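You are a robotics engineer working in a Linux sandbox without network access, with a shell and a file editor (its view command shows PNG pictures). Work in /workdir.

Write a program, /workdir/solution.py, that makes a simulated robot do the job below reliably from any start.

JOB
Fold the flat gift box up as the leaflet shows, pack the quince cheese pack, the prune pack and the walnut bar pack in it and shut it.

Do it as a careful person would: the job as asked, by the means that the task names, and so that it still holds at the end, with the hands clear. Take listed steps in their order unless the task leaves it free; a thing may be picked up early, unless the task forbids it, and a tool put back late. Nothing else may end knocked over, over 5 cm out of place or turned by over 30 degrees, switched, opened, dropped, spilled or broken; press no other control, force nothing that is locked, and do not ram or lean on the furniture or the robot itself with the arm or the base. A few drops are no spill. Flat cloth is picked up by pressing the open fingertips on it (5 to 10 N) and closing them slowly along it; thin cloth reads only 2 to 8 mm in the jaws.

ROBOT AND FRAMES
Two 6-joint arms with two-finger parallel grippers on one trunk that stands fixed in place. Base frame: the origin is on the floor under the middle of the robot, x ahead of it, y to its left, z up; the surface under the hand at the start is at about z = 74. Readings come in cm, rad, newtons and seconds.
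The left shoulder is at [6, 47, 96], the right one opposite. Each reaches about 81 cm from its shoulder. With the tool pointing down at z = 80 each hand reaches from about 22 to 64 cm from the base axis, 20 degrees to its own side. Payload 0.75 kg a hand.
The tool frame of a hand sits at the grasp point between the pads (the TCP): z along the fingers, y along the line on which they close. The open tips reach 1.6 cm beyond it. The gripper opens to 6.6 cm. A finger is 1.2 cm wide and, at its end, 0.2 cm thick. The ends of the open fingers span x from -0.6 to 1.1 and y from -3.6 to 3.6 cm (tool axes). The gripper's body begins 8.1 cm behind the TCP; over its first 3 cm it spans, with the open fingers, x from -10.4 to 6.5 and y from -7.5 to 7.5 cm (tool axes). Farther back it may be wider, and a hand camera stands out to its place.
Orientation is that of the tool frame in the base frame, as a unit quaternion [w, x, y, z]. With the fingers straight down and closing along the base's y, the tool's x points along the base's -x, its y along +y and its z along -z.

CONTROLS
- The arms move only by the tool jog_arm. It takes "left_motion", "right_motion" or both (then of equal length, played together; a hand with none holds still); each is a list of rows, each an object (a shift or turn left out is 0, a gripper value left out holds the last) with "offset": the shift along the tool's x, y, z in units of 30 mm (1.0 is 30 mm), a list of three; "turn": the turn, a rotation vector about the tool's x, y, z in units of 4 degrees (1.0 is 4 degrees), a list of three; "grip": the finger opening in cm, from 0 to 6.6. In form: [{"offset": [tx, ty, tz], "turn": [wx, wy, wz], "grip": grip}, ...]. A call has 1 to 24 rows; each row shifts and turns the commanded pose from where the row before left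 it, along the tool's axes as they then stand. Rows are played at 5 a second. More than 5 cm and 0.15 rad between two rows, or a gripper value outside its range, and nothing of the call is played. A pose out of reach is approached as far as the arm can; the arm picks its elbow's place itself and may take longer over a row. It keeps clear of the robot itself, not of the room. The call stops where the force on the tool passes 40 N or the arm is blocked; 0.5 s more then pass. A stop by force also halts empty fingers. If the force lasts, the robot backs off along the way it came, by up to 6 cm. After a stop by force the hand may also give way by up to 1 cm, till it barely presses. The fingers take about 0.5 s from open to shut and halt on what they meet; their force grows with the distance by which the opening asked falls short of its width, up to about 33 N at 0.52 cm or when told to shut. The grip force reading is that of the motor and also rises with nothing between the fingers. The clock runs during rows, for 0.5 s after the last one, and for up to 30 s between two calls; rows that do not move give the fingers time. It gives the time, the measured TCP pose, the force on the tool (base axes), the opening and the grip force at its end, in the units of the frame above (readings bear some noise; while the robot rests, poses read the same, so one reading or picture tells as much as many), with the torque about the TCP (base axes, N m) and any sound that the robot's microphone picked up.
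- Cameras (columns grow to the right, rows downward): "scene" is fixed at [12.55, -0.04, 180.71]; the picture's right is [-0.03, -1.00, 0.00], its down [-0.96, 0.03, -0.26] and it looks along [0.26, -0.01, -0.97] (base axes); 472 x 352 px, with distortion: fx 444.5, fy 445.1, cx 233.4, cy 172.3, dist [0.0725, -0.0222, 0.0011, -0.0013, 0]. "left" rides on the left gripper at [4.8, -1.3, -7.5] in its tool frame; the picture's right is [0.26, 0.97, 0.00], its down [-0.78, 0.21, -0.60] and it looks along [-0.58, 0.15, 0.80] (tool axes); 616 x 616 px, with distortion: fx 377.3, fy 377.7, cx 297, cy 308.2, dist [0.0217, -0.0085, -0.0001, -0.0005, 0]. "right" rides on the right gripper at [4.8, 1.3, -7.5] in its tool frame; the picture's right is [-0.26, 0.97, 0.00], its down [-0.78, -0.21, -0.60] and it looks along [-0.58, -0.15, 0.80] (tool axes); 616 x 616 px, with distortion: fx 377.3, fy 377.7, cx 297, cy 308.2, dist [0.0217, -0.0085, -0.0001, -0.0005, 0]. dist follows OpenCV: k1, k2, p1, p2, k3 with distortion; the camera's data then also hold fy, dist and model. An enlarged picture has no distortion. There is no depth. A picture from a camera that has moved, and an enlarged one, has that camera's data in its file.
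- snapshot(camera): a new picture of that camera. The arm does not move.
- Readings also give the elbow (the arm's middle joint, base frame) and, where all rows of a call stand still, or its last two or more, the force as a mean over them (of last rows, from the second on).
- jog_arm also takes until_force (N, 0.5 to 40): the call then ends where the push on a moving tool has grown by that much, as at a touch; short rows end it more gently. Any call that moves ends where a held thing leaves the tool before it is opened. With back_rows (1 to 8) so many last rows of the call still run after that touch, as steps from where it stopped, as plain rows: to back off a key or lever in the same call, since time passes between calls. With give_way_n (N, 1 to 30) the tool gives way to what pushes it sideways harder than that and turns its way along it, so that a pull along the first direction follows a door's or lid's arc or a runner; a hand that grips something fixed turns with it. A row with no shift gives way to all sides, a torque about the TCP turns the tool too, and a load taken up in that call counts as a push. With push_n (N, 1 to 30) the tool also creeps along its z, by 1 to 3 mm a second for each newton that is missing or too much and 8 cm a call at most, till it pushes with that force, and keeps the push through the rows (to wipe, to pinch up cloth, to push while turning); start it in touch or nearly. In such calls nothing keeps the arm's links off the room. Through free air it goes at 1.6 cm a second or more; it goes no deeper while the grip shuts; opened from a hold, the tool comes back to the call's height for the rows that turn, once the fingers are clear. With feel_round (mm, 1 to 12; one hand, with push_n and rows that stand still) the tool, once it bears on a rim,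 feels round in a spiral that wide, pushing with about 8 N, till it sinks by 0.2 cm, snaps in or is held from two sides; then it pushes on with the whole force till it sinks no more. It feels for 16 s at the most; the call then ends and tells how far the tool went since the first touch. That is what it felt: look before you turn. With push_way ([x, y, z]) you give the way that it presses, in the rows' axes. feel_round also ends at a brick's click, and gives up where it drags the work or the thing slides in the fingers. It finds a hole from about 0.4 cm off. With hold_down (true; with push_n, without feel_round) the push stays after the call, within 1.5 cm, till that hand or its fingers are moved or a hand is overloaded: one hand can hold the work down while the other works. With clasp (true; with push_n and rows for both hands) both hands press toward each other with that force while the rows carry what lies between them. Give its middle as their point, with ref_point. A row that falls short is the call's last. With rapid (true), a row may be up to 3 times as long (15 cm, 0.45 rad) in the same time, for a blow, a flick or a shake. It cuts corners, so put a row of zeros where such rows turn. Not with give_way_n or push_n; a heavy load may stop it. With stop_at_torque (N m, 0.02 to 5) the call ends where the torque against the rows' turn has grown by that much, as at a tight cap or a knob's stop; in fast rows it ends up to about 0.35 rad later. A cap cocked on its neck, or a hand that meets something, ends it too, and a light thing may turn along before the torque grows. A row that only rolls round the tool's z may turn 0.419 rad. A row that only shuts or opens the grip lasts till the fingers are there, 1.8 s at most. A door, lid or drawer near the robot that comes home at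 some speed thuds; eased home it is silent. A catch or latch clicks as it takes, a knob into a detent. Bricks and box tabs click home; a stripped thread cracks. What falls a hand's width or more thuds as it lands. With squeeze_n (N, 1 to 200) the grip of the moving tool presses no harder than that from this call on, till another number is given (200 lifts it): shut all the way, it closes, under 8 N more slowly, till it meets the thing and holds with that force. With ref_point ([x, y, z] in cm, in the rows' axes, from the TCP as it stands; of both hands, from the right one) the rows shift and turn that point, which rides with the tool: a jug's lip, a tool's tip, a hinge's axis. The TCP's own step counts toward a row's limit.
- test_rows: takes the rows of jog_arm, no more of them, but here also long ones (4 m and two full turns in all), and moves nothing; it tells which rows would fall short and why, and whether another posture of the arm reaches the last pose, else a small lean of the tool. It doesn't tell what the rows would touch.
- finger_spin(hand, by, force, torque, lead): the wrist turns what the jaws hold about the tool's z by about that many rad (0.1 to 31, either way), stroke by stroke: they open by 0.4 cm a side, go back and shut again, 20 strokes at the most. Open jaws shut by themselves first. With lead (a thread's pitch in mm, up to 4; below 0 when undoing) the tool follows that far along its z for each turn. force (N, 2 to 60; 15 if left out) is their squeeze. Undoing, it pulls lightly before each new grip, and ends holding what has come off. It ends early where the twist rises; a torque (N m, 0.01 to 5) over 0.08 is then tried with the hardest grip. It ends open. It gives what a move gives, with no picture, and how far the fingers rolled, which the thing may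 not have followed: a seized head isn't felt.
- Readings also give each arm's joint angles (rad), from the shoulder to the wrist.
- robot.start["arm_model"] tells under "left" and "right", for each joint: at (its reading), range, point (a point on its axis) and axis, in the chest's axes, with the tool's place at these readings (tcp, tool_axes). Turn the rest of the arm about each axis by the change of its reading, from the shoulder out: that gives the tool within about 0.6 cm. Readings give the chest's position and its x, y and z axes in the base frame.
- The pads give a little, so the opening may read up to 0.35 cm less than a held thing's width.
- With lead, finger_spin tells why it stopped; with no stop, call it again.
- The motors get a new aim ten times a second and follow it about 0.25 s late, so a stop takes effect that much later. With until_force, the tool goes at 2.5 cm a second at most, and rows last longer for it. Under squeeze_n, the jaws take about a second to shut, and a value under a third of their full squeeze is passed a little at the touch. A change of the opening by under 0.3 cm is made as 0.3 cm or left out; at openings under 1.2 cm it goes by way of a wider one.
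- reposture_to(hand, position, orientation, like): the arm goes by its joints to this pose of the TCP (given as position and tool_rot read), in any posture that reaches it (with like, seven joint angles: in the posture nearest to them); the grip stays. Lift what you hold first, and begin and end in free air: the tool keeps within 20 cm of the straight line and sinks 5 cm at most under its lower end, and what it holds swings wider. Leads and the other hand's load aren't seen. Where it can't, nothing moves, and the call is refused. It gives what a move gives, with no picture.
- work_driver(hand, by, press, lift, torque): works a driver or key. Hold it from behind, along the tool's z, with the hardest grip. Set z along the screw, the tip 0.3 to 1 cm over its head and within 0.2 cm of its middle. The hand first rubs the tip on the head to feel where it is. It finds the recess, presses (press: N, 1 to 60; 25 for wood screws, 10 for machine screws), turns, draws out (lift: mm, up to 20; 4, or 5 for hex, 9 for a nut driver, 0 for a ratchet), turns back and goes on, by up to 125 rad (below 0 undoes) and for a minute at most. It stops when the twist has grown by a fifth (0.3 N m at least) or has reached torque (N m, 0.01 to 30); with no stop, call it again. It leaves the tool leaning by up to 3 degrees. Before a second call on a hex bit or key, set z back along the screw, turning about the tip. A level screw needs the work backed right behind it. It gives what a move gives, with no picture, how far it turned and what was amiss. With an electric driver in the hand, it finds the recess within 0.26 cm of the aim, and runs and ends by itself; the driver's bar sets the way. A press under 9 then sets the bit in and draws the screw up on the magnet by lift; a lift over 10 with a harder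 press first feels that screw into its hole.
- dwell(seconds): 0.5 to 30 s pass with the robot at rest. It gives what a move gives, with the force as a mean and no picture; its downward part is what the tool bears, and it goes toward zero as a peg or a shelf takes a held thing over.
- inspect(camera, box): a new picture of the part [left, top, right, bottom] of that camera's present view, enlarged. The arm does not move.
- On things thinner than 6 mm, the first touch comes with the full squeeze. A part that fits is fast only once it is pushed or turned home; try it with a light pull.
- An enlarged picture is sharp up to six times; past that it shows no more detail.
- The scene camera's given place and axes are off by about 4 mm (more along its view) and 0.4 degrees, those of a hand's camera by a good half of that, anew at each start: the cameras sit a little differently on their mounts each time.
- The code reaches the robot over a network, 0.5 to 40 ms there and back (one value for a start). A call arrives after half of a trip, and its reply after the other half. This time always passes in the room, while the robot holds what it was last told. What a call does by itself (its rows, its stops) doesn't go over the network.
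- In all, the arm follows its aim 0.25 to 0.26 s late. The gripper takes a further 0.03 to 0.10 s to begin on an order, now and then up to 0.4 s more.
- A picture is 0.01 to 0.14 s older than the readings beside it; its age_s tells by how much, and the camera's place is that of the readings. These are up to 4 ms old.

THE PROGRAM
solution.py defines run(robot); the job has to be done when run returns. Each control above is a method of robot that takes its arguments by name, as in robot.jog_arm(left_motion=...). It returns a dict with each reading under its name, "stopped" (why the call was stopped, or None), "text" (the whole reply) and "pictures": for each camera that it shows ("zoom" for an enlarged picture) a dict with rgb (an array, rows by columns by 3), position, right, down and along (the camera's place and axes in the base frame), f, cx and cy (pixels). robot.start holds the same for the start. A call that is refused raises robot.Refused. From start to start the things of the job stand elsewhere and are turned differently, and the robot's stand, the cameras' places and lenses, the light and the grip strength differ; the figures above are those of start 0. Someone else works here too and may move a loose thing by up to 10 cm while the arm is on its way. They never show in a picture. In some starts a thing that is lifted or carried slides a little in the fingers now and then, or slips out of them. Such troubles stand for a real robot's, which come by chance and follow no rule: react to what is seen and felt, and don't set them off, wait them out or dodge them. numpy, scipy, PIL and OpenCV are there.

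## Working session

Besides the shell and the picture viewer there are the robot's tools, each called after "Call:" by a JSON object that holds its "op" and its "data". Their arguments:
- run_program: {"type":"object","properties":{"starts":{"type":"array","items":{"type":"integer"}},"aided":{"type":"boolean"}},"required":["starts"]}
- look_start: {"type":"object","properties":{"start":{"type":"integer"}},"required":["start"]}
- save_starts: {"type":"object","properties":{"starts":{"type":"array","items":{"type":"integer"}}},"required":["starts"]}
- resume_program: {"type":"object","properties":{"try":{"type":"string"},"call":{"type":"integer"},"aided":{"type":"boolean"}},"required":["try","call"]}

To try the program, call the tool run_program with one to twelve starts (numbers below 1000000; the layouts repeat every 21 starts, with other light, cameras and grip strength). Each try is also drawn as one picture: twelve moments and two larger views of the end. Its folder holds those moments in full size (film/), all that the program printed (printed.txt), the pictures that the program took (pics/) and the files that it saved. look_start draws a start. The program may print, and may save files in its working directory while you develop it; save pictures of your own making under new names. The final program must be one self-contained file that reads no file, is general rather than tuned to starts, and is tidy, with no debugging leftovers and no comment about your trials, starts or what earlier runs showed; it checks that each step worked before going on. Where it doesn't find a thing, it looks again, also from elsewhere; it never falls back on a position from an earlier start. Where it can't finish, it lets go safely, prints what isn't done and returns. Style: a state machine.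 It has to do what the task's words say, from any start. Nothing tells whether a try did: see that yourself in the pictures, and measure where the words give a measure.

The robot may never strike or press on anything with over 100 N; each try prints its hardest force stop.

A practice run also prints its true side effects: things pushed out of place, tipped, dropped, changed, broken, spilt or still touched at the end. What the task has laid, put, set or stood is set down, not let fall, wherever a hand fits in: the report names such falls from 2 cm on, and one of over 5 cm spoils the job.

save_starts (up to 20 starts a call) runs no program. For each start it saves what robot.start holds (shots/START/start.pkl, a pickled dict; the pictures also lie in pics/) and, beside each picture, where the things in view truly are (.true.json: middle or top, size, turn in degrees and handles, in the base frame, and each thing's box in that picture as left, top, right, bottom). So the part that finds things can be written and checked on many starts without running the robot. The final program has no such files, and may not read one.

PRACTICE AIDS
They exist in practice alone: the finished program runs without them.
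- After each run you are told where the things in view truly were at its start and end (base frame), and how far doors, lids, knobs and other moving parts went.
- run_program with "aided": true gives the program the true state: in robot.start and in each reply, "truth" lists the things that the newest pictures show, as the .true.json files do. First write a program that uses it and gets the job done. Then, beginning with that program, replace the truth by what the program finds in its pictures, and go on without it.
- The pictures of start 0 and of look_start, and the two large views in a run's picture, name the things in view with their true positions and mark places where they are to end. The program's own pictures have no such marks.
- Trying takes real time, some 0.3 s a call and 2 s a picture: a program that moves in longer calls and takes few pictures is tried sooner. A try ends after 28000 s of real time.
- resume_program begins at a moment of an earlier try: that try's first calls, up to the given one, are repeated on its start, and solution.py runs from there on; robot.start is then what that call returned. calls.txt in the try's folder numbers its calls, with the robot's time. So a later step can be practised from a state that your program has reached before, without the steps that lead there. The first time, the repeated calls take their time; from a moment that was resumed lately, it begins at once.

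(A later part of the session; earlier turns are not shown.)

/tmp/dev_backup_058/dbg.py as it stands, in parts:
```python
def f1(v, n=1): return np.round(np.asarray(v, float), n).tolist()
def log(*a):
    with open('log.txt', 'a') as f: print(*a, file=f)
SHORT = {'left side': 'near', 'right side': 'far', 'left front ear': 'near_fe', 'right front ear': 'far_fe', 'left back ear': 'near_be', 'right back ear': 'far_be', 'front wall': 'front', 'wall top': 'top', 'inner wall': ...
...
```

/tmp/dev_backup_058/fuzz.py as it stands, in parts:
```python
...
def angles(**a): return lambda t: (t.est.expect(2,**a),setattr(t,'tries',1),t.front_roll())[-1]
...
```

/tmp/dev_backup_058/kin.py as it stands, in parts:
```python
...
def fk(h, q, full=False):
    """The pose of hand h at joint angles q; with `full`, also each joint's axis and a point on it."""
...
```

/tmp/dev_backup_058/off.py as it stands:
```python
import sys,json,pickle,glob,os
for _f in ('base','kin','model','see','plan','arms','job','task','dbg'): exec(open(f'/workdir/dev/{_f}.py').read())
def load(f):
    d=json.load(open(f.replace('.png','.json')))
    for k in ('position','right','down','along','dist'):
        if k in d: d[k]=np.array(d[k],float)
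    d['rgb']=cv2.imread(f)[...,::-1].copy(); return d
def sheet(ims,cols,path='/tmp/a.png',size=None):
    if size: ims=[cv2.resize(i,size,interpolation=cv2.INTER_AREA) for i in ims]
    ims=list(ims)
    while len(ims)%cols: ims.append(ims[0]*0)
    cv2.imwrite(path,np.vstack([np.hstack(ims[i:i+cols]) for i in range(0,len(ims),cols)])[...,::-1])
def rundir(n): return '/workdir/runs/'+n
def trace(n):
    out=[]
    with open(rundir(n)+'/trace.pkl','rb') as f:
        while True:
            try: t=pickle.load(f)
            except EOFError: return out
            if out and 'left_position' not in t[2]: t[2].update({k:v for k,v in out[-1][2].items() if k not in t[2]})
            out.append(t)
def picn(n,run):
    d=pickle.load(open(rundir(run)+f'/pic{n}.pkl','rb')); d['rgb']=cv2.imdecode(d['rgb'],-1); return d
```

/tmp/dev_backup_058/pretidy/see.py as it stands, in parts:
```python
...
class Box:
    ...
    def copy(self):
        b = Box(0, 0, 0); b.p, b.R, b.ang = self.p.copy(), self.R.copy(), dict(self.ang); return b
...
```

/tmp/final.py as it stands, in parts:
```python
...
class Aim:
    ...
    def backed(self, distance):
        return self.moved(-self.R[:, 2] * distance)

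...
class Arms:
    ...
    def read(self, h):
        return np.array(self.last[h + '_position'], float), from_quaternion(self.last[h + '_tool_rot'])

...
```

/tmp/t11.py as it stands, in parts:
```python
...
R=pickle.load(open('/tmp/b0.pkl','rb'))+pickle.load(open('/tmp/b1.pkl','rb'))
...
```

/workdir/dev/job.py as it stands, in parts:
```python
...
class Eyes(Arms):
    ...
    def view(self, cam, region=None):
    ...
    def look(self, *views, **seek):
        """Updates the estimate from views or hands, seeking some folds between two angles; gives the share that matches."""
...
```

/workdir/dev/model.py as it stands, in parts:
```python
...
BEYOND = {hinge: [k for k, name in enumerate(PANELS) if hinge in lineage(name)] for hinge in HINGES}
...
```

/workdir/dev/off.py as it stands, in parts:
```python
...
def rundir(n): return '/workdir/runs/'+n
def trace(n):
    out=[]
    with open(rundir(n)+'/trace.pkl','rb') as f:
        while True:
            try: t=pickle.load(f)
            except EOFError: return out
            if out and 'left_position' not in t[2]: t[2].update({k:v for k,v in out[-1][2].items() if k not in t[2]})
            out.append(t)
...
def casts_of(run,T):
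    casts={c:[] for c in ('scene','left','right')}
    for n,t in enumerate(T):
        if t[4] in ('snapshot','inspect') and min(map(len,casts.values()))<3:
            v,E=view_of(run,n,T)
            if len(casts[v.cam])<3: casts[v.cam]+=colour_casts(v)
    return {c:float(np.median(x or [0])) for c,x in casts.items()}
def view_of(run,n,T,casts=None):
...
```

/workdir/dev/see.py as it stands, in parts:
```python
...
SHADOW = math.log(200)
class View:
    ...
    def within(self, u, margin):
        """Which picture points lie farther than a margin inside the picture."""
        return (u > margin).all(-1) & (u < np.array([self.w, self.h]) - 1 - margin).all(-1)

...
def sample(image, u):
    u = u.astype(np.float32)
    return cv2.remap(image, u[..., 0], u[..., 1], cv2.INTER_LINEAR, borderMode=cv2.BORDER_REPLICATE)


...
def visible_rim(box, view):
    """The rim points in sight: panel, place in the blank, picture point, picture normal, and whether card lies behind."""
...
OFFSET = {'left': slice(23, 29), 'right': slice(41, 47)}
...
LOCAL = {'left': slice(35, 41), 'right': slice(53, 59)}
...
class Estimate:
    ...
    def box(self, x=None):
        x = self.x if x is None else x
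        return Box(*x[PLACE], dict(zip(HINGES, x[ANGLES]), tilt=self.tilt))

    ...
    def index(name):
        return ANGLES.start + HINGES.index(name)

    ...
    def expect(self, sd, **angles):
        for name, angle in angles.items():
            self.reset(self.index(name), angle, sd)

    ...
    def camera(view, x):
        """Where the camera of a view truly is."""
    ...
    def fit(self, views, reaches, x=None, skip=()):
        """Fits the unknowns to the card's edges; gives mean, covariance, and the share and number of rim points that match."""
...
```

View /tmp/a.png

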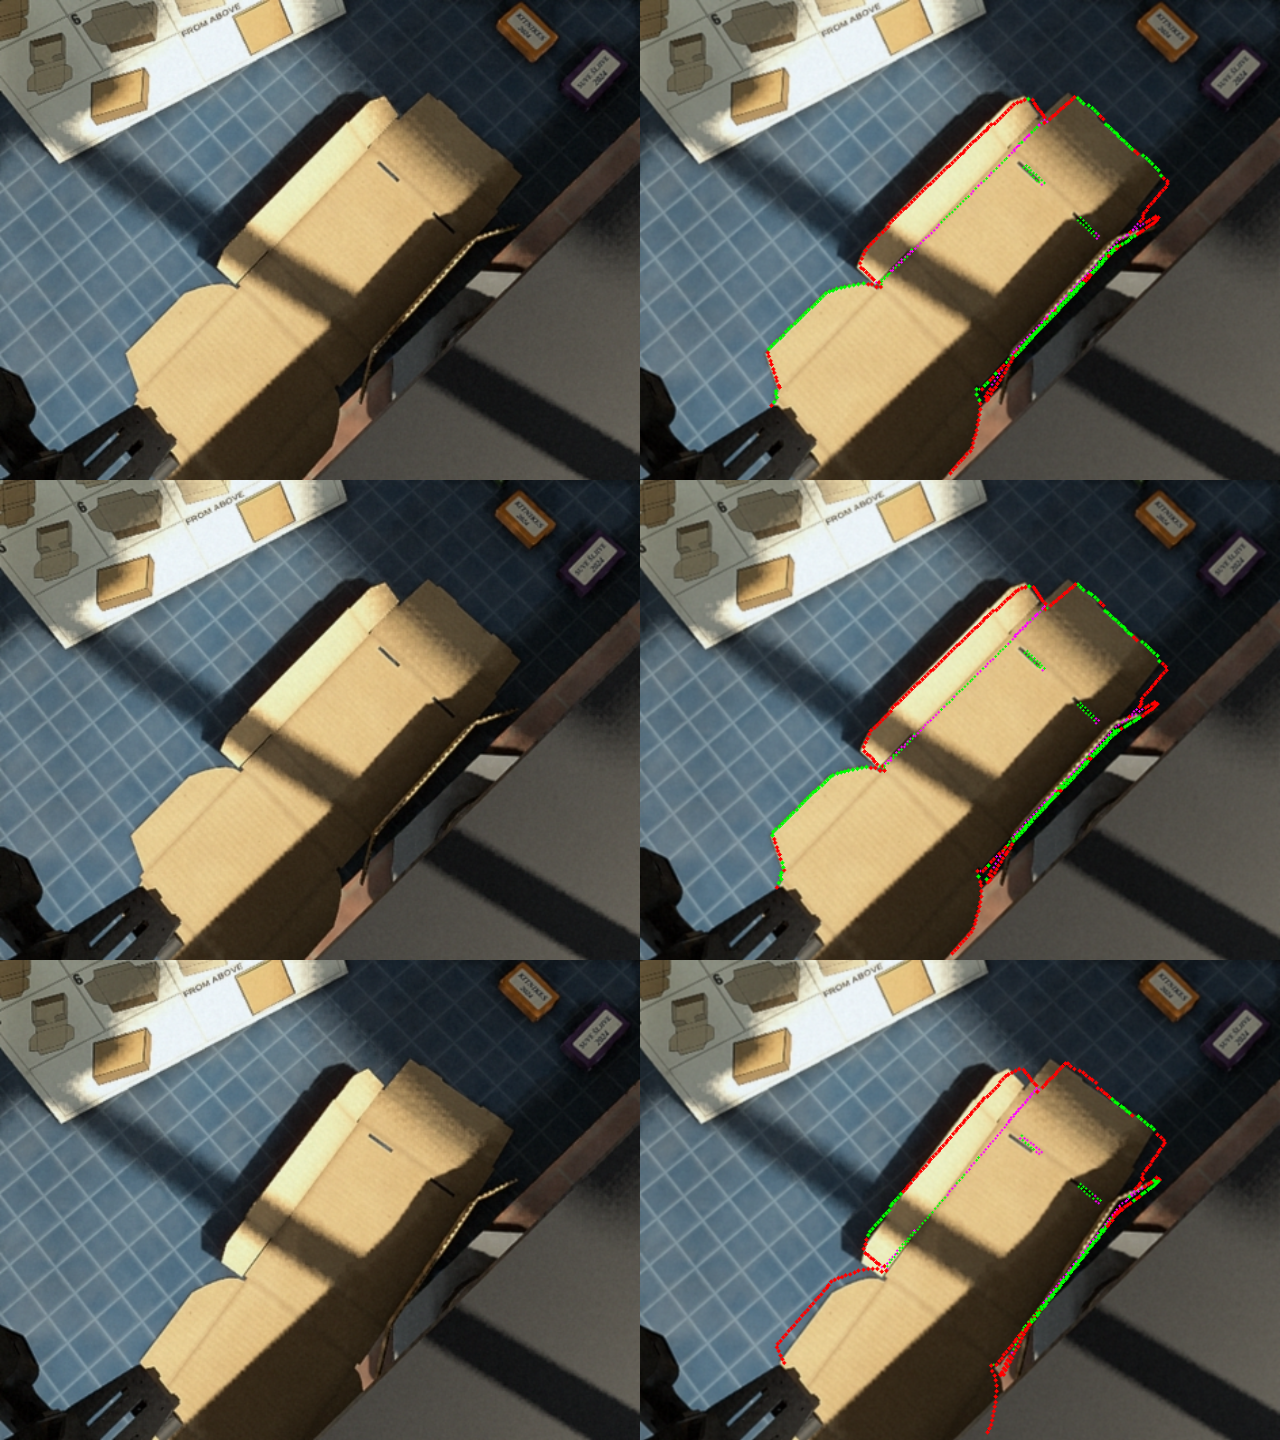

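```bash
cd /workdir/dev && cat > /tmp/v.py <<'E'
from off import *
np.set_printoptions(linewidth=220,precision=2,suppress=True)
run='060_start45'; T=trace(run); casts=casts_of(run,T)
v,E=view_of(run,158,T,casts); print(v.pic['rgb'].shape)
x2=E.fit([v],(20,12,8,5,4,3),skip=BEYOND['far'])[0]
x2[E.index('far')]=43
v.p,v.R=E.camera(v,x2)
k,_,u,nn,b=visible_rim(E.box(x2),v); m=np.flatnonzero(np.isin(k,BEYOND['far'])&~b)
s=np.arange(-6,26,1.5)
for i in m[5::14]:
    line=u[i]+nn[i]*s[:,None]
    print(u[i].round()); print(' w',sample(v.warm,line[None])[0]); print(' l',sample(v.light,line[None])[0])
    print(' rgb',[tuple(int(c) for c in sample(v.pic['rgb'],line[None])[0][j]) for j in (0,8,12,21)])
E
python3 -c "exec(open('/tmp/v.py').read())"; ls; ls /workdir/shots | wc -l; ls /workdir/runs | tail -50 | tr '\n' ' '
```

```text
(351, 472, 3)
[250. 104.]
 w [ 0.32  0.31  0.3   0.3   0.29  0.26  0.3   0.61  0.66  0.49  0.36  0.28  0.24  0.19  0.15  0.11  0.07 -0.   -0.08 -0.09 -0.1  -0.12]
 l [6.2  6.2  6.2  6.2  6.2  6.18 5.83 4.8  4.34 4.29 4.22 4.17 4.14 4.09 4.09 4.16 4.24 4.22 4.34 4.94 5.41 5.53]
 rgb [(237, 235, 185), (39, 26, 20), (28, 23, 22), (109, 125, 133)]
[224. 130.]
 w [ 0.27  0.28  0.28  0.28  0.27  0.27  0.46  0.74  0.64  0.54  0.44  0.37  0.28  0.21  0.14  0.1   0.06 -0.   -0.07 -0.09 -0.11 -0.14]
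 l [6.2  6.21 6.21 6.2  6.19 6.05 5.24 4.44 4.3  4.21 4.13 4.09 4.07 4.08 4.08 4.15 4.19 4.27 4.51 5.07 5.41 5.46]
 rgb [(235, 237, 192), (37, 23, 19), (25, 20, 19), (99, 116, 124)]
[196. 156.]
 w [ 0.29  0.29  0.29  0.28  0.27  0.38  0.68  0.5   0.31  0.16  0.06  0.01 -0.02 -0.06 -0.07 -0.08 -0.14 -0.22 -0.23 -0.16 -0.17 -0.21]
 l [6.21 6.2  6.2  6.2  6.15 5.62 4.55 4.26 4.22 4.24 4.23 4.2  4.19 4.16 4.23 4.23 4.2  4.25 4.72 5.4  5.52 5.44]
 rgb [(237, 238, 190), (31, 23, 24), (27, 27, 30), (97, 118, 131)]
[284.  78.]
 w [ 0.61  0.6   0.6   0.58  0.55  0.48  0.41  0.18 -0.11 -0.22 -0.27 -0.3  -0.31 -0.32 -0.33 -0.35 -0.33 -0.32 -0.29 -0.25 -0.27 -0.26]
 l [5.92 5.92 5.9  5.88 5.86 5.83 5.57 4.86 4.61 4.53 4.45 4.4  4.44 4.42 4.37 4.36 4.39 4.4  4.51 4.58 4.49 4.43]
 rgb [(195, 162, 111), (41, 46, 52), (31, 39, 48), (31, 38, 44)]
[178. 175.]
 w [ 0.57  0.56  0.55  0.55  0.5   0.45  0.18 -0.05 -0.13 -0.19 -0.22 -0.25 -0.25 -0.23 -0.22 -0.23 -0.27 -0.31 -0.28 -0.25 -0.22 -0.21]
 l [5.4  5.42 5.43 5.44 5.39 4.89 4.3  4.13 4.11 4.17 4.18 4.17 4.2  4.24 4.26 4.28 4.27 4.33 4.64 4.94 5.1  5.18]
 rgb [(111, 94, 65), (22, 24, 29), (25, 30, 35), (77, 92, 103)]
[174. 207.]
 w [0.5  0.43 0.37 0.33 0.26 0.2  0.18 0.29 0.41 0.49 0.52 0.52 0.52 0.52 0.53 0.52 0.52 0.53 0.52 0.52 0.52 0.52]
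 l [6.11 6.14 6.17 6.18 6.18 5.9  5.42 5.67 6.01 6.1  6.11 6.11 6.11 6.12 6.11 6.12 6.13 6.12 6.12 6.12 6.11 6.11]
 rgb [(225, 200, 144), (220, 200, 156), (228, 203, 144), (229, 201, 144)]
arms.py
base.py
cmpcalls.py
dbg.py
e1.py
e2.py
e3.py
e4.py
e5.py
ends
fuzz.py
job.py
kin.py
l
mk
mkfinal
model.py
off.py
old
plan.py
pretidy
prs
replay.py
s
see.py
task.py
tt
v
x.py
21
053_start3 053_start6 053_start9 054_start6 055_start21 055_start23 055_start24 055_start27 055_start30 055_start33 055_start34 055_start35 055_start36 055_start37 055_start38 055_start40 056_start35 057_start33 058_start41 058_start42 058_start43 058_start44 058_start45 058_start46 058_start47 058_start48 058_start49 058_start50 058_start51 058_start52 059_start45 059_start53 059_start54 059_start55 059_start56 059_start57 059_start58 059_start59 059_start60 059_start61 059_start62 059_start63 060_start45 060_start53 060_start54 060_start56 060_start57 060_start60 060_start62 060_start63 
```

```bash
cd /tmp && ls -lt *.py | head -12; cat /workdir/dev/dbg.py | head -120; df -h /workdir | tail -1
```

```text
-rw-r--r-- 1 agent agent    653 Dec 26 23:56 v.py
-rw-r--r-- 1 agent agent   1120 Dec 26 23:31 k3.py
-rw-r--r-- 1 agent agent    402 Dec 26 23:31 k2.py
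-rw-r--r-- 1 agent agent    403 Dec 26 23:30 k.py
-rw-r--r-- 1 agent agent    668 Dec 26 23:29 t11.py
-rw-r--r-- 1 agent agent   1272 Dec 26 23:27 t10.py
-rw-r--r-- 1 agent agent    682 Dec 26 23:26 t9.py
-rw-r--r-- 1 agent agent   1955 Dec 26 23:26 edges.py
-rw-r--r-- 1 agent agent    836 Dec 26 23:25 t8.py
-rw-r--r-- 1 agent agent    231 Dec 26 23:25 t7.py
-rw-r--r-- 1 agent agent 115703 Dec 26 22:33 final.py
-rw-r--r-- 1 agent agent   1499 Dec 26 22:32 t4.py
def f1(v, n=1): return np.round(np.asarray(v, float), n).tolist()
def log(*a):
    with open('log.txt', 'a') as f: print(*a, file=f)
SHORT = {'left side': 'near', 'right side': 'far', 'left front ear': 'near_fe', 'right front ear': 'far_fe', 'left back ear': 'near_be', 'right back ear': 'far_be', 'front wall': 'front', 'wall top': 'top', 'inner wall': 'inner', 'back wall': 'back', 'lid': 'lid', 'left lid wing': 'near_wing', 'right lid wing': 'far_wing', 'lid flap': 'flap'}
import pickle, base64, time
T0 = time.time()
class Dbg(Task):
    def __init__(self, robot):
        self.truth = {}; self.n = 0; self.lines = []
        if 'RESUME' in globals():
            self.robot = robot
            d = pickle.loads(base64.b64decode(RESUME[1]))
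            class R: start = d['last']; Refused = robot.Refused
            Task.__init__(self, R); self.robot = robot
            self.est.__dict__.update(d.pop('est')); self.room.__dict__.update(d.pop('room'))
            for h, a in d.pop('aim').items(): self.aim[h].__dict__.update(a)
            w = d.pop('whole'); self.whole = View(dict(w, rgb=np.zeros(w['shape'], np.uint8)), 'scene'); self.holding = {h: Aim(**{k: v for k, v in a.items() if k != 'folds'}) for h, a in d.pop('holding').items()}
            for n, k in d.pop('packs', {}).items(): self.packs[n] = Pack(n, 0, 0, 0, 0); self.packs[n].__dict__.update(k)
            self.__dict__.update(d); self.resumed = RESUME[0]
        else:
            Task.__init__(self, robot); self.resumed = None
        self.note(robot.start, 'start', {})
    def note(self, r, control, args):
        with open('trace.pkl', 'ab') as f: pickle.dump((self.n, dict(self.sent), {k: v for k, v in r.items() if k != 'pictures'}, {h: (a.p, a.R, a.force) for h, a in self.aim.items()}, control, self.est.x.copy()), f)
        for x in r.get('truth') or []: self.truth[x['name'].replace('flat gift box ', '')] = dict(x, seen=self.n)
        odd = [l for l in r['text'].split('\n') if l and l.split(':')[0] not in r and 'times; it has' not in l]
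        if odd: log('  ODD', self.n, odd)
        if r.get('stopped'): log('  STOP', self.n, r['stopped'][:150])
        for key in r:
            if 'sound' in key or 'heard' in key: log('  SOUND', self.n, r[key])
        if control in ('snapshot', 'inspect'):
            cam = args['camera']; pic = r['pictures'][cam if control == 'snapshot' else 'zoom']
            with open(f'pic{self.n}.pkl', 'wb') as f: pickle.dump(dict(pic, rgb=cv2.imencode('.png', pic['rgb'])[1], cam=cam + ('' if control == 'snapshot' else '_zoom'), est=dict(self.est.__dict__)), f)
    def call(self, control, **args):
        r = Task.call(self, control, **args); self.n += 1; self.note(r, control, args); return r
    def save(self, name, quiet=False):
        d = {k: v for k, v in self.__dict__.items() if k not in ('robot', 'last', 'est', 'aim', 'room', 'resumed', 'whole', 'holding', 'packs')}
        d['packs'] = {n: k.__dict__ for n, k in self.packs.items()}
        d['whole'] = dict(self.whole.pic, rgb=None, shape=self.whole.pic['rgb'].shape); d['holding'] = {h: a.__dict__ for h, a in self.holding.items()}
        d.update(est=self.est.__dict__, room=self.room.__dict__, aim={h: a.__dict__ for h, a in self.aim.items()}, last={k: v for k, v in self.last.items() if k != 'pictures'})
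        with open(f'ck_{name}.pkl', 'wb') as f: pickle.dump(d, f)
        if not quiet: log('CK', name, self.n, 't=%d' % self.last['clock'])
    def mark(self, state):
        log(f'== {state} n={self.n} t={self.last["clock"]:.0f} real={time.time()-T0:.0f}')
        if self.whole is not None and not self.tries: self.save(f'{state}{self.n}', True)
    def true_angles(self): return {SHORT[k]: v['now'] for k, v in self.truth.items() if 'now' in v}
    def fine(self, names=('front', 'top', 'inner')):
        T = self.true_angles(); return '/'.join(str(T.get(n)) for n in names)
    def angs(self, every=False):
        now = {SHORT[k] + ('' if v['seen'] == self.n else '?'): round(v['now']) for k, v in sorted(self.truth.items()) if 'now' in v}
        old = getattr(self, 'shown', {}); self.shown = {k.strip('?'): v for k, v in now.items()}
        return ' '.join(f'{k}={v}' for k, v in now.items() if (every and v) or old.get(k.strip('?'), 0) != v)
    def boxs(self):
        v = self.truth.get('flat gift box')
        if v is None: return ''
        s = f"box={v['centre'][0]},{v['centre'][1]},{v['yaw']:.0f}" + (f" tilt {v['tilt']}" if v['tilt'] else '') + ('' if v['seen'] == self.n else '?')
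        old = getattr(self, 'shownbox', ''); self.shownbox = s
        return '' if s == old else s
    def show(self, tag='', hs=''):
        s = f'[{self.n}] {tag}'; B = self.est.box()
        for h in ([hs] if hs in HANDS else HANDS if hs else []):
            p, R = self.pose(h); a = self.aim[h]
            s += f' {h[0]}:{f1((p+R@a.at-B.p+[0,0,.15])@B.R,1)} e={f1(self.miss(h)@B.R,1)} F={[round(v) for v in self.last[h+"_force"]]} g={self.opening(h)}'
        log(s.replace(', ', ','), self.angs(), self.boxs())
    def seen(self, tag, share, good):
        E = self.est; T = self.true_angles(); v = self.truth.get('flat gift box')
        bad = {n: f'{a:.0f}/{T[n]:.0f}' for n, a in E.box().angles.items() if n in T and abs(a - T[n]) > 3}
        d = f1(np.r_[E.x[:2] - v['centre'][:2], math.degrees(E.x[2]) - v['yaw']]) if v else f1(np.r_[E.x[:2], math.degrees(E.x[2])])
        log(f'[{self.n}] look {tag} {share:.2f} {good:.0f} d={d}'.replace(', ', ','), ('WRONG ' + str(bad).replace("'", '')) if bad else '', self.angs() if T else {n: round(a) for n, a in E.box().angles.items() if abs(a) > 2}, self.boxs())
        if CHEAT:
            for n in bad: E.expect(2, **{n: T[n]})
    def seen_pack(self, name, view, pack, share):
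        t = [v for k, v in self.truth.items() if k.startswith(name)]
        if pack is None: return log(f'[{self.n}] pack {name} {view.cam[0]} NONE')
        d = np.r_[pack.p[:2], math.degrees(pack.yaw)]
        if t: d -= [*t[0]['centre'][:2], t[0]['yaw']]; d[2] = (d[2] + 90) % 180 - 90
        B = self.est.box(); v = self.truth.get('flat gift box'); more = ''
        if t and v and pack.p[2] > TABLE: more = f"true in box {f1((np.array(t[0]['centre']) - v['centre']) @ Rz(math.radians(v['yaw'])))} {(t[0]['yaw'] - v['yaw']) % 180:.0f} tilt {t[0]['tilt']}"
        log(f'[{self.n}] pack {name} {view.cam[0]} {share:.2f} d={f1(d)} {"SIDE" if pack.size[2] > 3 else ""} {more}'.replace(', ', ','))
CHEAT = False
/dev/vda        252G   11G   71G  14% /
```

```bash
cd /tmp && cat edges.py t10.py t11.py; cat /workdir/dev/mk; cat /workdir/dev/e1.py /workdir/dev/e5.py
```

```text
OLD=find_edges
def make(mode):
  def fe(view, u, n, backed, reach):
    s = np.arange(-reach - 3, reach + 4, 1.0)
    line = u[:, None, :] + n[:, None, :] * s[None, :, None]
    warm, light, s = sample(view.warm, line), sample(view.light, line), s[3:-3]
    before, after = warm[:, :-6], warm[:, 6:]
    drop, step = warm[:, 2:-4] - warm[:, 4:-2], np.abs(light[:, 2:-4] - light[:, 4:-2])
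    on_table = (before > 0.1) & (after < -0.1) & (before - after > 0.45)
    shaded = (before > 0.3) & (after < 0.22) & (before - after > 0.27) & (light[:, 6:] < math.log(200))
    if mode=='C':
        chroma = warm * np.exp(light)
        lin = (chroma[:, 2:-4] - chroma[:, 4:-2]) / np.exp(np.maximum(light[:, :-6], light[:, 6:]))
        drop = np.sqrt(np.maximum(drop, 0) * np.maximum(lin, 0))
    if mode=='A':
        chroma = warm * np.exp(light)
        drop = (chroma[:, 2:-4] - chroma[:, 4:-2]) / np.exp(np.maximum(light[:, :-6], light[:, 6:]))
    on_table = on_table | shaded
    on_card = (before > 0.25) & (after > 0.25) & (step > 0.04)
    slope = np.where(backed[:, None], step, drop)
    score = np.where(backed[:, None], np.minimum(step, 0.3) * on_card, drop * on_table)
    score = score * np.exp(-0.5 * (s / (0.8 * reach + 1)) ** 2) * view.within(line[:, 3:-3], 2)
    score[:, 1:-1] *= (slope[:, 1:-1] >= slope[:, :-2]) & (slope[:, 1:-1] >= slope[:, 2:])
    score[:, [0, -1]] = 0
    rows, i = np.arange(len(u)), np.clip(score.argmax(1), 1, score.shape[1] - 2)
    a, b, c = slope[rows, i - 1], slope[rows, i], slope[rows, i + 1]
    offset = s[i] + np.clip(0.5 * (a - c) / np.minimum(a - 2 * b + c, -1e-6), -0.5, 0.5)
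    return offset, (score[rows, i] > 0) * np.where(backed, 0.4, 1.0)
  return fe
MODES={'old':OLD,'A':make('A'),'B':make('B'),'C':make('C')}
class Lk(Eyes):
    def __init__(s,E): s.est=copy.deepcopy(E)
    def seen(s,tag,share,good): s.res=share,good
def relook(v,E,**seek):
    L=Lk(E); L.look(v,**seek); return L.est,L.res
exec(open('/workdir/dev/off.py').read()); exec(open('/tmp/edges.py').read())
import random; random.seed(1); part=int(sys.argv[1]); out=[]
runs=[r for r in sorted(os.listdir('/workdir/runs')) if r.startswith('055_')][part::2]
for run in runs:
    T=trace(run); C=casts_of(run,T); truth={}; TR=[]
    for t in T:
        for x in t[2].get('truth') or []: truth[x['name'].replace('flat gift box ','')]=dict(x,seen=t[0])
        TR.append({SHORT[k]:v['now'] for k,v in truth.items() if 'now' in v and v['seen']==t[0]})
    ns=[int(m[1]) for l in open(rundir(run)+'/log.txt') if (m:=re.match(r'\[(\d+)\] look [slr][ *]',l))]
    for n in random.sample(ns,40):
        v,E=view_of(run,n,T,C); E.x=T[min(n+1,len(T)-1)][5].copy()
        for k,a in TR[n].items(): E.expect(4,**{k:a})
        row=dict(run=run,n=n,cam=v.cam)
        for m in ('old','C'):
            find_edges=MODES[m]; E2,(sh,g)=relook(v,E)
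            row[m]=dict(share=sh,x=E2.x,err={k:(E2.x[E2.index(k)]-a,E2.C[E2.index(k),E2.index(k)]**.5) for k,a in TR[n].items()},cam=E2.box().R.T@(E2.camera(v,E2.x)[0]-E2.box().p),tip=None if v.cam=='scene' else E2.box().R.T@(fk(v.cam,v.q+E2.x[OFFSET[v.cam]])[0]+E2.x[LOCAL[v.cam]][:3]-E2.box().p))
        out.append(row)
pickle.dump(out,open(f'/tmp/b{part}.pkl','wb'))
import pickle,numpy as np
R=pickle.load(open('/tmp/b0.pkl','rb'))+pickle.load(open('/tmp/b1.pkl','rb'))
for cam in ('scene','left','right'):
    S=[r for r in R if r['cam']==cam]
    for m in ('old','C'):
        e=np.array([r[m]['err'][k][0] for r in S for k in r[m]['err'] if r['old']['err'][k][1]<2])
        print(cam,m,len(S),'share',np.percentile([r[m]['share'] for r in S],[5,25,50]).round(2),'angle err mean %.2f'%e.mean(),np.percentile(np.abs(e),[50,90,99]).round(2))
    if cam!='scene':
        d=np.array([r['C']['tip']-r['old']['tip'] for r in S]); print('  tip shift mean',d.mean(0).round(3),np.percentile(np.linalg.norm(d,axis=1),[50,90,100]).round(2))
#!/usr/bin/env python3
import sys,glob,base64,pickle,py_compile,os
os.chdir('/workdir/dev'); a=sys.argv[1:]
src='\n\n'.join(open(f).read() for f in ['base.py','kin.py','model.py','see.py','plan.py','arms.py','job.py','task.py','dbg.py']+[x for x in a if x.endswith('.py')])
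rest=[x for x in a if not x.endswith('.py')]
if rest:
    f=sorted(glob.glob(f'/workdir/runs/{rest[0].zfill(3)}*/ck_{rest[1]}.pkl'))[-1]; raw=open(f,'rb').read()
    src+=f'\nRESUME=({rest[1]!r},{base64.b64encode(raw)!r})\n'; print('resume',f.split('/')[-2],'call',pickle.loads(raw)['n'])
src+='''
_run=run
def run(robot):
    import traceback
    try: _run(robot)
    except Exception: log(traceback.format_exc()[-700:])
'''
open('../solution.py','w').write(src); py_compile.compile('../solution.py',doraise=True)
def run(robot):
    b = Dbg(robot)
    b.work(re.sub(r'\d+$', '', b.resumed) if b.resumed else 'orient')
    log('END', b.angs(True), 'real=%d' % (time.time() - T0))
class Exp(Dbg):
    def ears(self): return 'finished'
def run(robot):
    b = Exp(robot)
    b.work()
    log('END', b.angs(True), 'real=%d' % (time.time() - T0))
```

```bash
cd /tmp && cat > edges2.py <<'E'
OLD=find_edges
def make(G,W):
  def fe(view, u, n, backed, reach):
    s = np.arange(-reach - 3, reach + 4, 1.0)
    line = u[:, None, :] + n[:, None, :] * s[None, :, None]
    warm, light, s = sample(view.warm, line), sample(view.light, line), s[3:-3]
    before, after = warm[:, :-6], warm[:, 6:]
    glow, step = warm * np.exp(light), np.abs(light[:, 2:-4] - light[:, 4:-2])
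    fade = (glow[:, 2:-4] - glow[:, 4:-2]) / np.exp(np.maximum(light[:, :-6], light[:, 6:]))
    drop = np.sqrt(np.maximum(warm[:, 2:-4] - warm[:, 4:-2], 0) * np.maximum(fade, 0))
    on_table = (before > 0.1) & (after < -0.1) & (before - after > 0.45)
    on_table |= (before > 0.3) & (after < 0.22) & (before - after > 0.27) & (light[:, 6:] < SHADOW)
    glaring = (before > 0.1) & (light[:, :-6] - light[:, 6:] > G) & (light[:, :-6] > math.log(W))
    on_table |= glaring
    drop = np.where(glaring, np.maximum(drop, fade), drop)
    on_card = (before > 0.25) & (after > 0.25) & (step > 0.04)
    slope = np.where(backed[:, None], step, drop)
    score = np.where(backed[:, None], np.minimum(step, 0.3) * on_card, drop * on_table)
    score = score * np.exp(-0.5 * (s / (0.8 * reach + 1)) ** 2) * view.within(line[:, 3:-3], 2)
    score[:, 1:-1] *= (slope[:, 1:-1] >= slope[:, :-2]) & (slope[:, 1:-1] >= slope[:, 2:])
    score[:, [0, -1]] = 0
    rows, i = np.arange(len(u)), np.clip(score.argmax(1), 1, score.shape[1] - 2)
    a, b, c = slope[rows, i - 1], slope[rows, i], slope[rows, i + 1]
    offset = s[i] + np.clip(0.5 * (a - c) / np.minimum(a - 2 * b + c, -1e-6), -0.5, 0.5)
    return offset, (score[rows, i] > 0) * np.where(backed, 0.4, 1.0)
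  return fe
MODES={'old':OLD,'D':make(1.1,1),'E':make(1.1,330)}
class Lk(Eyes):
    def __init__(s,E): s.est=copy.deepcopy(E)
    def seen(s,tag,share,good): s.res=share,good
def relook(v,E,**seek):
    L=Lk(E); L.look(v,**seek); return L.est,L.res
def truths(T):
    truth={}; TR=[]; BX=[]
    for t in T:
        for x in t[2].get('truth') or []: truth[x['name'].replace('flat gift box ','')]=dict(x,seen=t[0])
        TR.append({SHORT[k]:v['now'] for k,v in truth.items() if 'now' in v and v['seen']==t[0]}); BX.append(truth.get('flat gift box'))
    return TR,BX
E
cat > t12.py <<'E'
exec(open('/workdir/dev/off.py').read()); exec(open('/tmp/edges2.py').read())
run='060_start45'; T=trace(run); C=casts_of(run,T); TR,BX=truths(T)
for n in (106,118,156,158,182,184,206,208,241,269):
    v,E=view_of(run,n,T,C); o=f'{n} {v.cam} far={TR[n].get("far")}'
    for m in MODES:
        find_edges=MODES[m]; E2,(sh,g)=relook(v,E,far=(0,105)); b=BX[n]
        o+=f' | {m} {sh:.2f} far={E2.box().angles["far"]:.0f} d={f1(np.r_[E2.x[:2]-b["centre"][:2],math.degrees(E2.x[2])-b["yaw"]])}'
    print(o)
E
python3 t12.py
```

```text
106 left far=0.1 | old 0.80 far=-0 d=[-0.0, -0.5, 0.2] | D 0.73 far=0 d=[-0.0, -0.5, 0.3] | E 0.81 far=-0 d=[-0.0, -0.5, 0.2]
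118 scene far=1.2 | old 0.61 far=12 d=[-0.0, -0.2, 0.1] | D 0.78 far=17 d=[-0.1, -0.2, -0.0] | E 0.61 far=12 d=[-0.0, -0.2, 0.1]
156 scene far=43.4 | old 0.46 far=3 d=[-0.5, -0.3, -1.2] | D 0.62 far=27 d=[-0.1, -0.3, -0.4] | E 0.54 far=27 d=[-0.5, -0.3, -1.1]
158 scene far=43.4 | old 0.49 far=21 d=[-0.6, -0.3, -1.3] | D 0.70 far=41 d=[-0.1, -0.2, -0.1] | E 0.56 far=18 d=[-0.6, -0.3, -1.2]
182 scene far=43.3 | old 0.47 far=21 d=[-0.5, -0.4, -2.0] | D 0.54 far=15 d=[-0.2, -0.4, -1.2] | E 0.50 far=24 d=[-0.4, -0.4, -1.9]
184 scene far=43.3 | old 0.51 far=21 d=[-0.4, -0.4, -1.8] | D 0.56 far=24 d=[-0.1, -0.4, -1.0] | E 0.55 far=27 d=[-0.4, -0.4, -1.8]
206 scene far=43.4 | old 0.47 far=15 d=[-0.4, -0.5, -2.2] | D 0.57 far=21 d=[-0.2, -0.4, -1.4] | E 0.51 far=21 d=[-0.4, -0.5, -2.0]
208 scene far=43.4 | old 0.47 far=18 d=[-0.4, -0.4, -1.7] | D 0.57 far=12 d=[-0.1, -0.3, -1.0] | E 0.51 far=6 d=[-0.4, -0.4, -1.7]
241 scene far=43.4 | old 0.52 far=9 d=[0.1, -0.3, -0.8] | D 0.60 far=27 d=[0.1, -0.3, -0.7] | E 0.50 far=12 d=[0.1, -0.4, -0.8]
269 scene far=43.1 | old 0.57 far=27 d=[0.1, -0.3, -0.6] | D 0.58 far=35 d=[0.1, -0.3, -0.6] | E 0.55 far=36 d=[0.1, -0.3, -0.7]
```

```bash
cd /tmp && sed -i 's/for n in (106,118,156,158,182,184,206,208,241,269)/for n in (120,125,160,166,169,186,191,194,210,221,226,229,243,250)/' t12.py && python3 t12.py &
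cd /tmp && cat > t13.py <<'E'
exec(open('/workdir/dev/off.py').read()); exec(open('/tmp/edges2.py').read())
import random; random.seed(1); part=int(sys.argv[1]); out=[]
runs=[r for r in sorted(os.listdir('/workdir/runs')) if r.startswith('055_') or r.startswith('060_')][part::2]
for run in runs:
    T=trace(run); C=casts_of(run,T); TR,BX=truths(T)
    ns=[int(m[1]) for l in open(rundir(run)+'/log.txt') if (m:=re.match(r'\[(\d+)\] look [slr][ *]',l))]
    for n in random.sample(ns,min(len(ns),30)):
        v,E=view_of(run,n,T,C); E.x=T[min(n+1,len(T)-1)][5].copy()
        for k,a in TR[n].items(): E.expect(4,**{k:a})
        row=dict(run=run,n=n,cam=v.cam)
        for m in ('old','D'):
            find_edges=MODES[m]; E2,(sh,g)=relook(v,E)
            row[m]=dict(share=sh,x=E2.x,err={k:(E2.x[E2.index(k)]-a,E2.C[E2.index(k),E2.index(k)]**.5) for k,a in TR[n].items()},tip=None if v.cam=='scene' else E2.box().R.T@(fk(v.cam,v.q+E2.x[OFFSET[v.cam]])[0]+E2.x[LOCAL[v.cam]][:3]-E2.box().p))
        out.append(row)
pickle.dump(out,open(f'/tmp/b{part}.pkl','wb'))
E
export OMP_NUM_THREADS=1 OPENBLAS_NUM_THREADS=1; timeout 570 python3 t13.py 0 & timeout 570 python3 t13.py 1; wait; sed "s/'C'/'D'/g" t11.py > t14.py; python3 t14.py
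```

```text
120 right far=1.2 | old 0.78 far=0 d=[-0.1, -0.7, 0.1] | D 0.78 far=0 d=[-0.1, -0.7, 0.1] | E 0.78 far=0 d=[-0.1, -0.7, 0.1]
125 left far=None | old 0.70 far=15 d=[-0.0, -0.2, 0.2] | D 0.69 far=3 d=[-0.0, -0.2, 0.2] | E 0.69 far=3 d=[-0.0, -0.2, 0.2]
160 right far=43.4 | old 0.52 far=66 d=[-0.5, -0.3, -1.3] | D 0.53 far=66 d=[-0.5, -0.3, -1.3] | E 0.52 far=66 d=[-0.5, -0.3, -1.3]
166 left far=43.2 | old 0.31 far=37 d=[-0.7, -0.6, -2.2] | D 0.35 far=27 d=[-0.7, -0.6, -2.2] | E 0.33 far=35 d=[-0.7, -0.6, -2.2]
169 left far=43.2 | old 0.19 far=21 d=[-0.6, -0.2, -1.9] | D 0.23 far=21 d=[-0.6, -0.2, -1.9] | E 0.22 far=21 d=[-0.6, -0.2, -1.9]
186 right far=43.3 | old 0.46 far=75 d=[-0.4, -0.4, -1.9] | D 0.46 far=75 d=[-0.4, -0.4, -1.9] | E 0.46 far=75 d=[-0.4, -0.4, -1.9]
191 left far=43.2 | old 0.22 far=21 d=[-0.7, -0.7, -1.9] | D 0.29 far=35 d=[-0.7, -0.7, -2.0] | E 0.24 far=21 d=[-0.7, -0.7, -1.9]
194 left far=43.2 | old 0.21 far=21 d=[-0.6, -0.7, -1.9] | D 0.23 far=21 d=[-0.6, -0.7, -1.9] | E 0.21 far=21 d=[-0.6, -0.7, -1.9]
210 left far=43.4 | old 0.64 far=75 d=[-0.1, -0.2, -0.9] | D 0.66 far=75 d=[-0.1, -0.2, -0.9] | E 0.66 far=75 d=[-0.1, -0.2, -0.9]
221 right far=43.3 | old 0.46 far=54 d=[0.1, -0.4, 0.0] | D 0.46 far=54 d=[0.1, -0.4, 0.0] | E 0.46 far=54 d=[0.1, -0.4, 0.0]
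226 left far=43.2 | old 0.37 far=44 d=[0.2, -0.6, -0.3] | D 0.40 far=41 d=[-0.1, -0.7, -0.1] | E 0.37 far=44 d=[0.2, -0.7, -0.3]
229 left far=43.2 | old 0.20 far=18 d=[-0.4, -0.4, -1.4] | D 0.26 far=39 d=[-0.4, -0.4, -1.4] | E 0.24 far=18 d=[-0.4, -0.4, -1.4]
243 left far=43.3 | old 0.54 far=34 d=[-0.0, -0.3, -0.8] | D 0.46 far=74 d=[-0.0, -0.3, -0.8] | E 0.46 far=74 d=[-0.0, -0.3, -0.8]
250 scene far=43.3 | old 0.54 far=36 d=[0.2, -0.4, 0.3] | D 0.59 far=35 d=[0.1, -0.4, 0.3] | E 0.55 far=33 d=[0.1, -0.4, 0.3]
scene old 172 share [0.66 0.88 0.93] angle err mean 0.20 [1.08 2.78 3.9 ]
scene D 172 share [0.74 0.88 0.93] angle err mean 0.22 [1.06 2.72 3.84]
left old 226 share [0.48 0.7  0.82] angle err mean 0.12 [0.26 1.03 2.61]
left D 226 share [0.51 0.71 0.83] angle err mean 0.12 [0.27 1.03 2.24]
  tip shift mean [-0.002 -0.003  0.   ] [0.   0.01 0.65]
right old 196 share [0.5  0.66 0.79] angle err mean 0.16 [0.33 1.01 1.95]
right D 196 share [0.51 0.65 0.8 ] angle err mean 0.16 [0.33 1.03 1.95]
  tip shift mean [-0.001 -0.002  0.   ] [0.   0.   0.52]
```

```bash
cd /workdir/dev && sed -n 298,455p job.py
```

```text
        """The aims of a hand that takes the box along to a place."""
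        box, aims = self.est.box(), []
        for t in np.linspace(0, 1, n):
            turn, shift = Rz((place[2] - box.yaw) * t), t * np.r_[place[:2] - box.p[:2], 0]
            aims.append(Aim(box.p + shift + turn @ (a.p - box.p), turn @ a.R, a.grip, a.force).amid(None))
        return aims

    def wipe(self, ways, force):
        """Leads pressing hands along their ways, pulling as hard as the friction of what they slide demands."""
        def pulling(way):
            shift = way[-1].p - way[0].p
            pull = 0.7 * force * shift / max(1.5, np.linalg.norm(shift))
            return [a.moved(0, force=a.force + pull * min(1, i / 4)) for i, a in enumerate(way)]

        self.play({h: pulling(way) for h, way in ways.items()})
        self.show('wiped', 'both')
        self.play({h: [self.aim[h].moved(-self.miss(h) * [1, 1, 0], force=self.aim[h].force)] for h in ways})
        self.aim.update({h: way[-1] for h, way in ways.items()})
        self.show('dragged', 'both')

    def dragging_press(self, h, spots, place):
        """A press on one of these spots that has room all the way to a place, or None."""
        box, most, best = self.est.box(), 0.0, None
        for press in self.presses(h, spots, (15, 25, 35, 45)):
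            (room,), filled = swept(h, [press], self.room, box)
            room = min(room, box_gap(shanks(filled), box) + 0.3, *swept(h, self.slid(press, place, 3), self.room)[0])
            if room > most:
                most, best = room, press
            if most >= 1:
                break
        return best

    def drag_box(self, place):
        """Slides the box under pressing fingertips to another place; it takes both hands to turn it."""
        lid_flat, front_flat = abs(self.angle('back')) + abs(self.angle('lid')) < 8, self.angle('front') < 8
        spots = {'right': [(x, -14 if front_flat else -2) for x in (0, -3)], 'left': [(x, 22) for x in (0, -3) if lid_flat]}
        presses = {h: self.dragging_press(h, spots[h], place) for h in spots}
        if None in presses.values():
            place = np.r_[place[:2], self.est.box().yaw]
            singles = ({h: self.dragging_press(h, [(0, 0), (-3, 3 * SIDE[h])], place)} for h in HANDS)
            presses = next((single for single in singles if None not in single.values()), None)
        if presses is None:
            raise Setback('neither hand can slide the box')
        for h, press in presses.items():
            self.hold(h, press, 7)
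        self.wipe({h: self.slid(self.aim[h], place) for h in presses}, 7)
        self.est.x[PLACE] = place
        self.est.loosen(1, 3)
        self.survey()

    def carry_box(self, place, h='right'):
        """Slides the box by its double wall to another place."""
        self.withdraw()
        self.go({h: self.clamp(lambda a: self.slid(a, place), h)})
        self.holding[h] = self.aim[h]
        self.est.x[PLACE] = place
        self.est.loosen(0.7, 2)
        self.survey()


# ---------------------------------------------------------------- folding

class Edge:
    """The free edge of a flat panel: a point of its crease, the ways outward and along it, its reach, and the push's skew."""

    def __init__(self, crease, outward, along, reach, skew=0.0):
        self.crease, self.outward, self.along, self.reach, self.skew = np.array(crease), outward, along, reach, skew


FLIPS = [(1,), (-1,)]
FRONT_EDGE = Edge((0, -14.93, 0), -Y, X, 4.79)
FRONT_HOLDS = [(0, 3), (0, 1), (2, 3), (0, 5)]
LID_FLAT = {'back': 0, 'lid': 0}


def outward_sign(name):
    """1 for a side or a wing at the box's far side, -1 at its near side."""
    return -PANELS[name][2][1]


class Folder(Handler):
    """The folds. Card springs back by some two fifths, so each fold is taken well past its angle and held there a while."""

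    def edge_aim(self, edge, lean, flip, tilt, angle, push=0.0, lift=0.0, out=0.0, high=0.0):
        """The outer fingertip on a flat panel's edge as it swings up, pushing toward its crease."""
        c, s = polar(angle)
        radial, tangent = c * edge.outward + s * UP, c * UP - s * edge.outward
        z = -UP - edge.outward * tand(tilt) - edge.along * tand(lean)
        point = edge.crease + (edge.reach + out) * radial + UP * (0.05 + 0.3 * polar(abs(lean))[1] + high)
        return self.place(point, z, flip * edge.outward, 6.6, (0, flip * 3.3, TIP), lift * tangent - push * (radial - edge.skew))

    def prise_way(self, edge, lean, flip, tilt, top):
        aim = functools.partial(self.edge_aim, edge, lean, flip, tilt)
        return [aim(0, out=0.8, high=6), aim(0, out=1.0), aim(top), aim(top - 10, out=1.5)]

    def touch_down(self, h, aim):
        """Sets a fingertip on the table outside a flat panel's edge; gives how much higher than thought the table is there."""
        self.travel(h, aim(0, out=0.9, high=6))
        self.confirm(h)
        self.go({h: [aim(0, out=0.9, high=1.5)]})
        self.est.loosen(0.1, 0.3)
        self.look(h)
        self.go({h: [aim(0, out=0.7, high=0.5), aim(0, lift=-5.5, out=0.7)]})
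        self.show('down', h)
        return self.miss(h)[2]

    def prise(self, h, edge, lean, flip, tilt, top, lift=3.5):
        """Lifts a flat panel by the friction of a fingertip that pushes on its edge."""
        def lead(aims):
            self.play({h: aims, g: [self.braced(h, a.force, edge.outward) for a in aims]})

        g, push = OTHER[h], 12 + min(self.tries, 2)
        aim = functools.partial(self.edge_aim, edge, lean, flip, tilt)
        aim = functools.partial(aim, high=self.touch_down(h, aim))
        lead([aim(0, 0, -3, out=0.7), aim(0, 0, -3, out=0.2), aim(0, 3, -3), aim(0, 5, -3)])
        lead([aim(0, 8, -3), aim(0, push, -2)])
        self.show('in', 'both')
        lead([aim(a, np.interp(a, [20, 45], [push, 8]), lift * min(1, a / 22)) for a in top * np.linspace(0, 1, 24) ** 1.5])
        self.show('up', h)
        miss = self.miss(h) @ self.est.box().R
        if miss @ edge.outward < -1.5:
            raise Setback('the fingertip has slipped off the edge')
        lag = -miss @ (polar(top)[0] * UP - polar(top)[1] * edge.outward)
        if lag > 0.9:
            lead(between(self.aim[h], [aim(top, 8, lift + min(4, 2.5 * lag))], step=0.5) * 2)
            self.show('more', h)
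        self.holding[g] = self.holding[g].moved(0, force=0.6 * self.holding[g].force)
        self.go({h: [aim(top, out=0.3), aim(top - 10, out=1.5)], g: [self.holding[g]]})
        self.est.loosen(0.4, 1.5)

    def side_push(self, name, place, lean, flip, angle, push=0.0):
        """The outer finger on a side or a wing, to push it over inward."""
        s, (_, (crease, _), _, outline) = outward_sign(name), PANELS[name]
        edge = max((x for x, _ in outline), key=abs)
        depth = min(1.2 + max(0, angle - 90) / 65, abs(edge - crease) * polar(min(angle, 90))[1] - 0.3)
        z, grip = -UP - s * X * tand(10) - Y * tand(lean), np.interp(angle, [25, 70], [6.6, 3.6])
        return self.against(name, {name: angle, **LID_FLAT}, (edge, place), z, flip * s * X, grip, flip, max(depth, 0.3), push)

    def lay_over(self, h, name, option, start, top, force, tolerance):
        """Pushes a side or a wing far over and holds it there, so that it springs back no farther than upright."""
        push, outward = functools.partial(self.side_push, name, *option), self.est.box().R @ X * outward_sign(name)
        self.go({h: [push(start).moved(outward * 1.3 + UP * 3), push(start).moved(outward * 1.0)]})
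        self.settle(h, 0.25)
        self.show('beside', h)
        self.go({h: [push(start)] + [push(a, min(2.5, (a - start) / 10)) for a in np.linspace(start, 134, 20)]})
        for _ in range(4):
            self.go({h: [push(top, force)]}, step=0.5)
            self.show('over', h)
            short = self.miss(h)[2]
            if short < tolerance or force > 16:
                break
            force += min(4, 1 + 5 * (short - tolerance))
        self.dwell(10)
        self.show('held', h)
        self.go({h: [push(a) for a in np.linspace(top, 80, 10)] + [push(80).moved(UP * 5)]})
        self.est.loosen(0.3, 1)
        self.est.expect(8, **{name: 0.59 * top})
```

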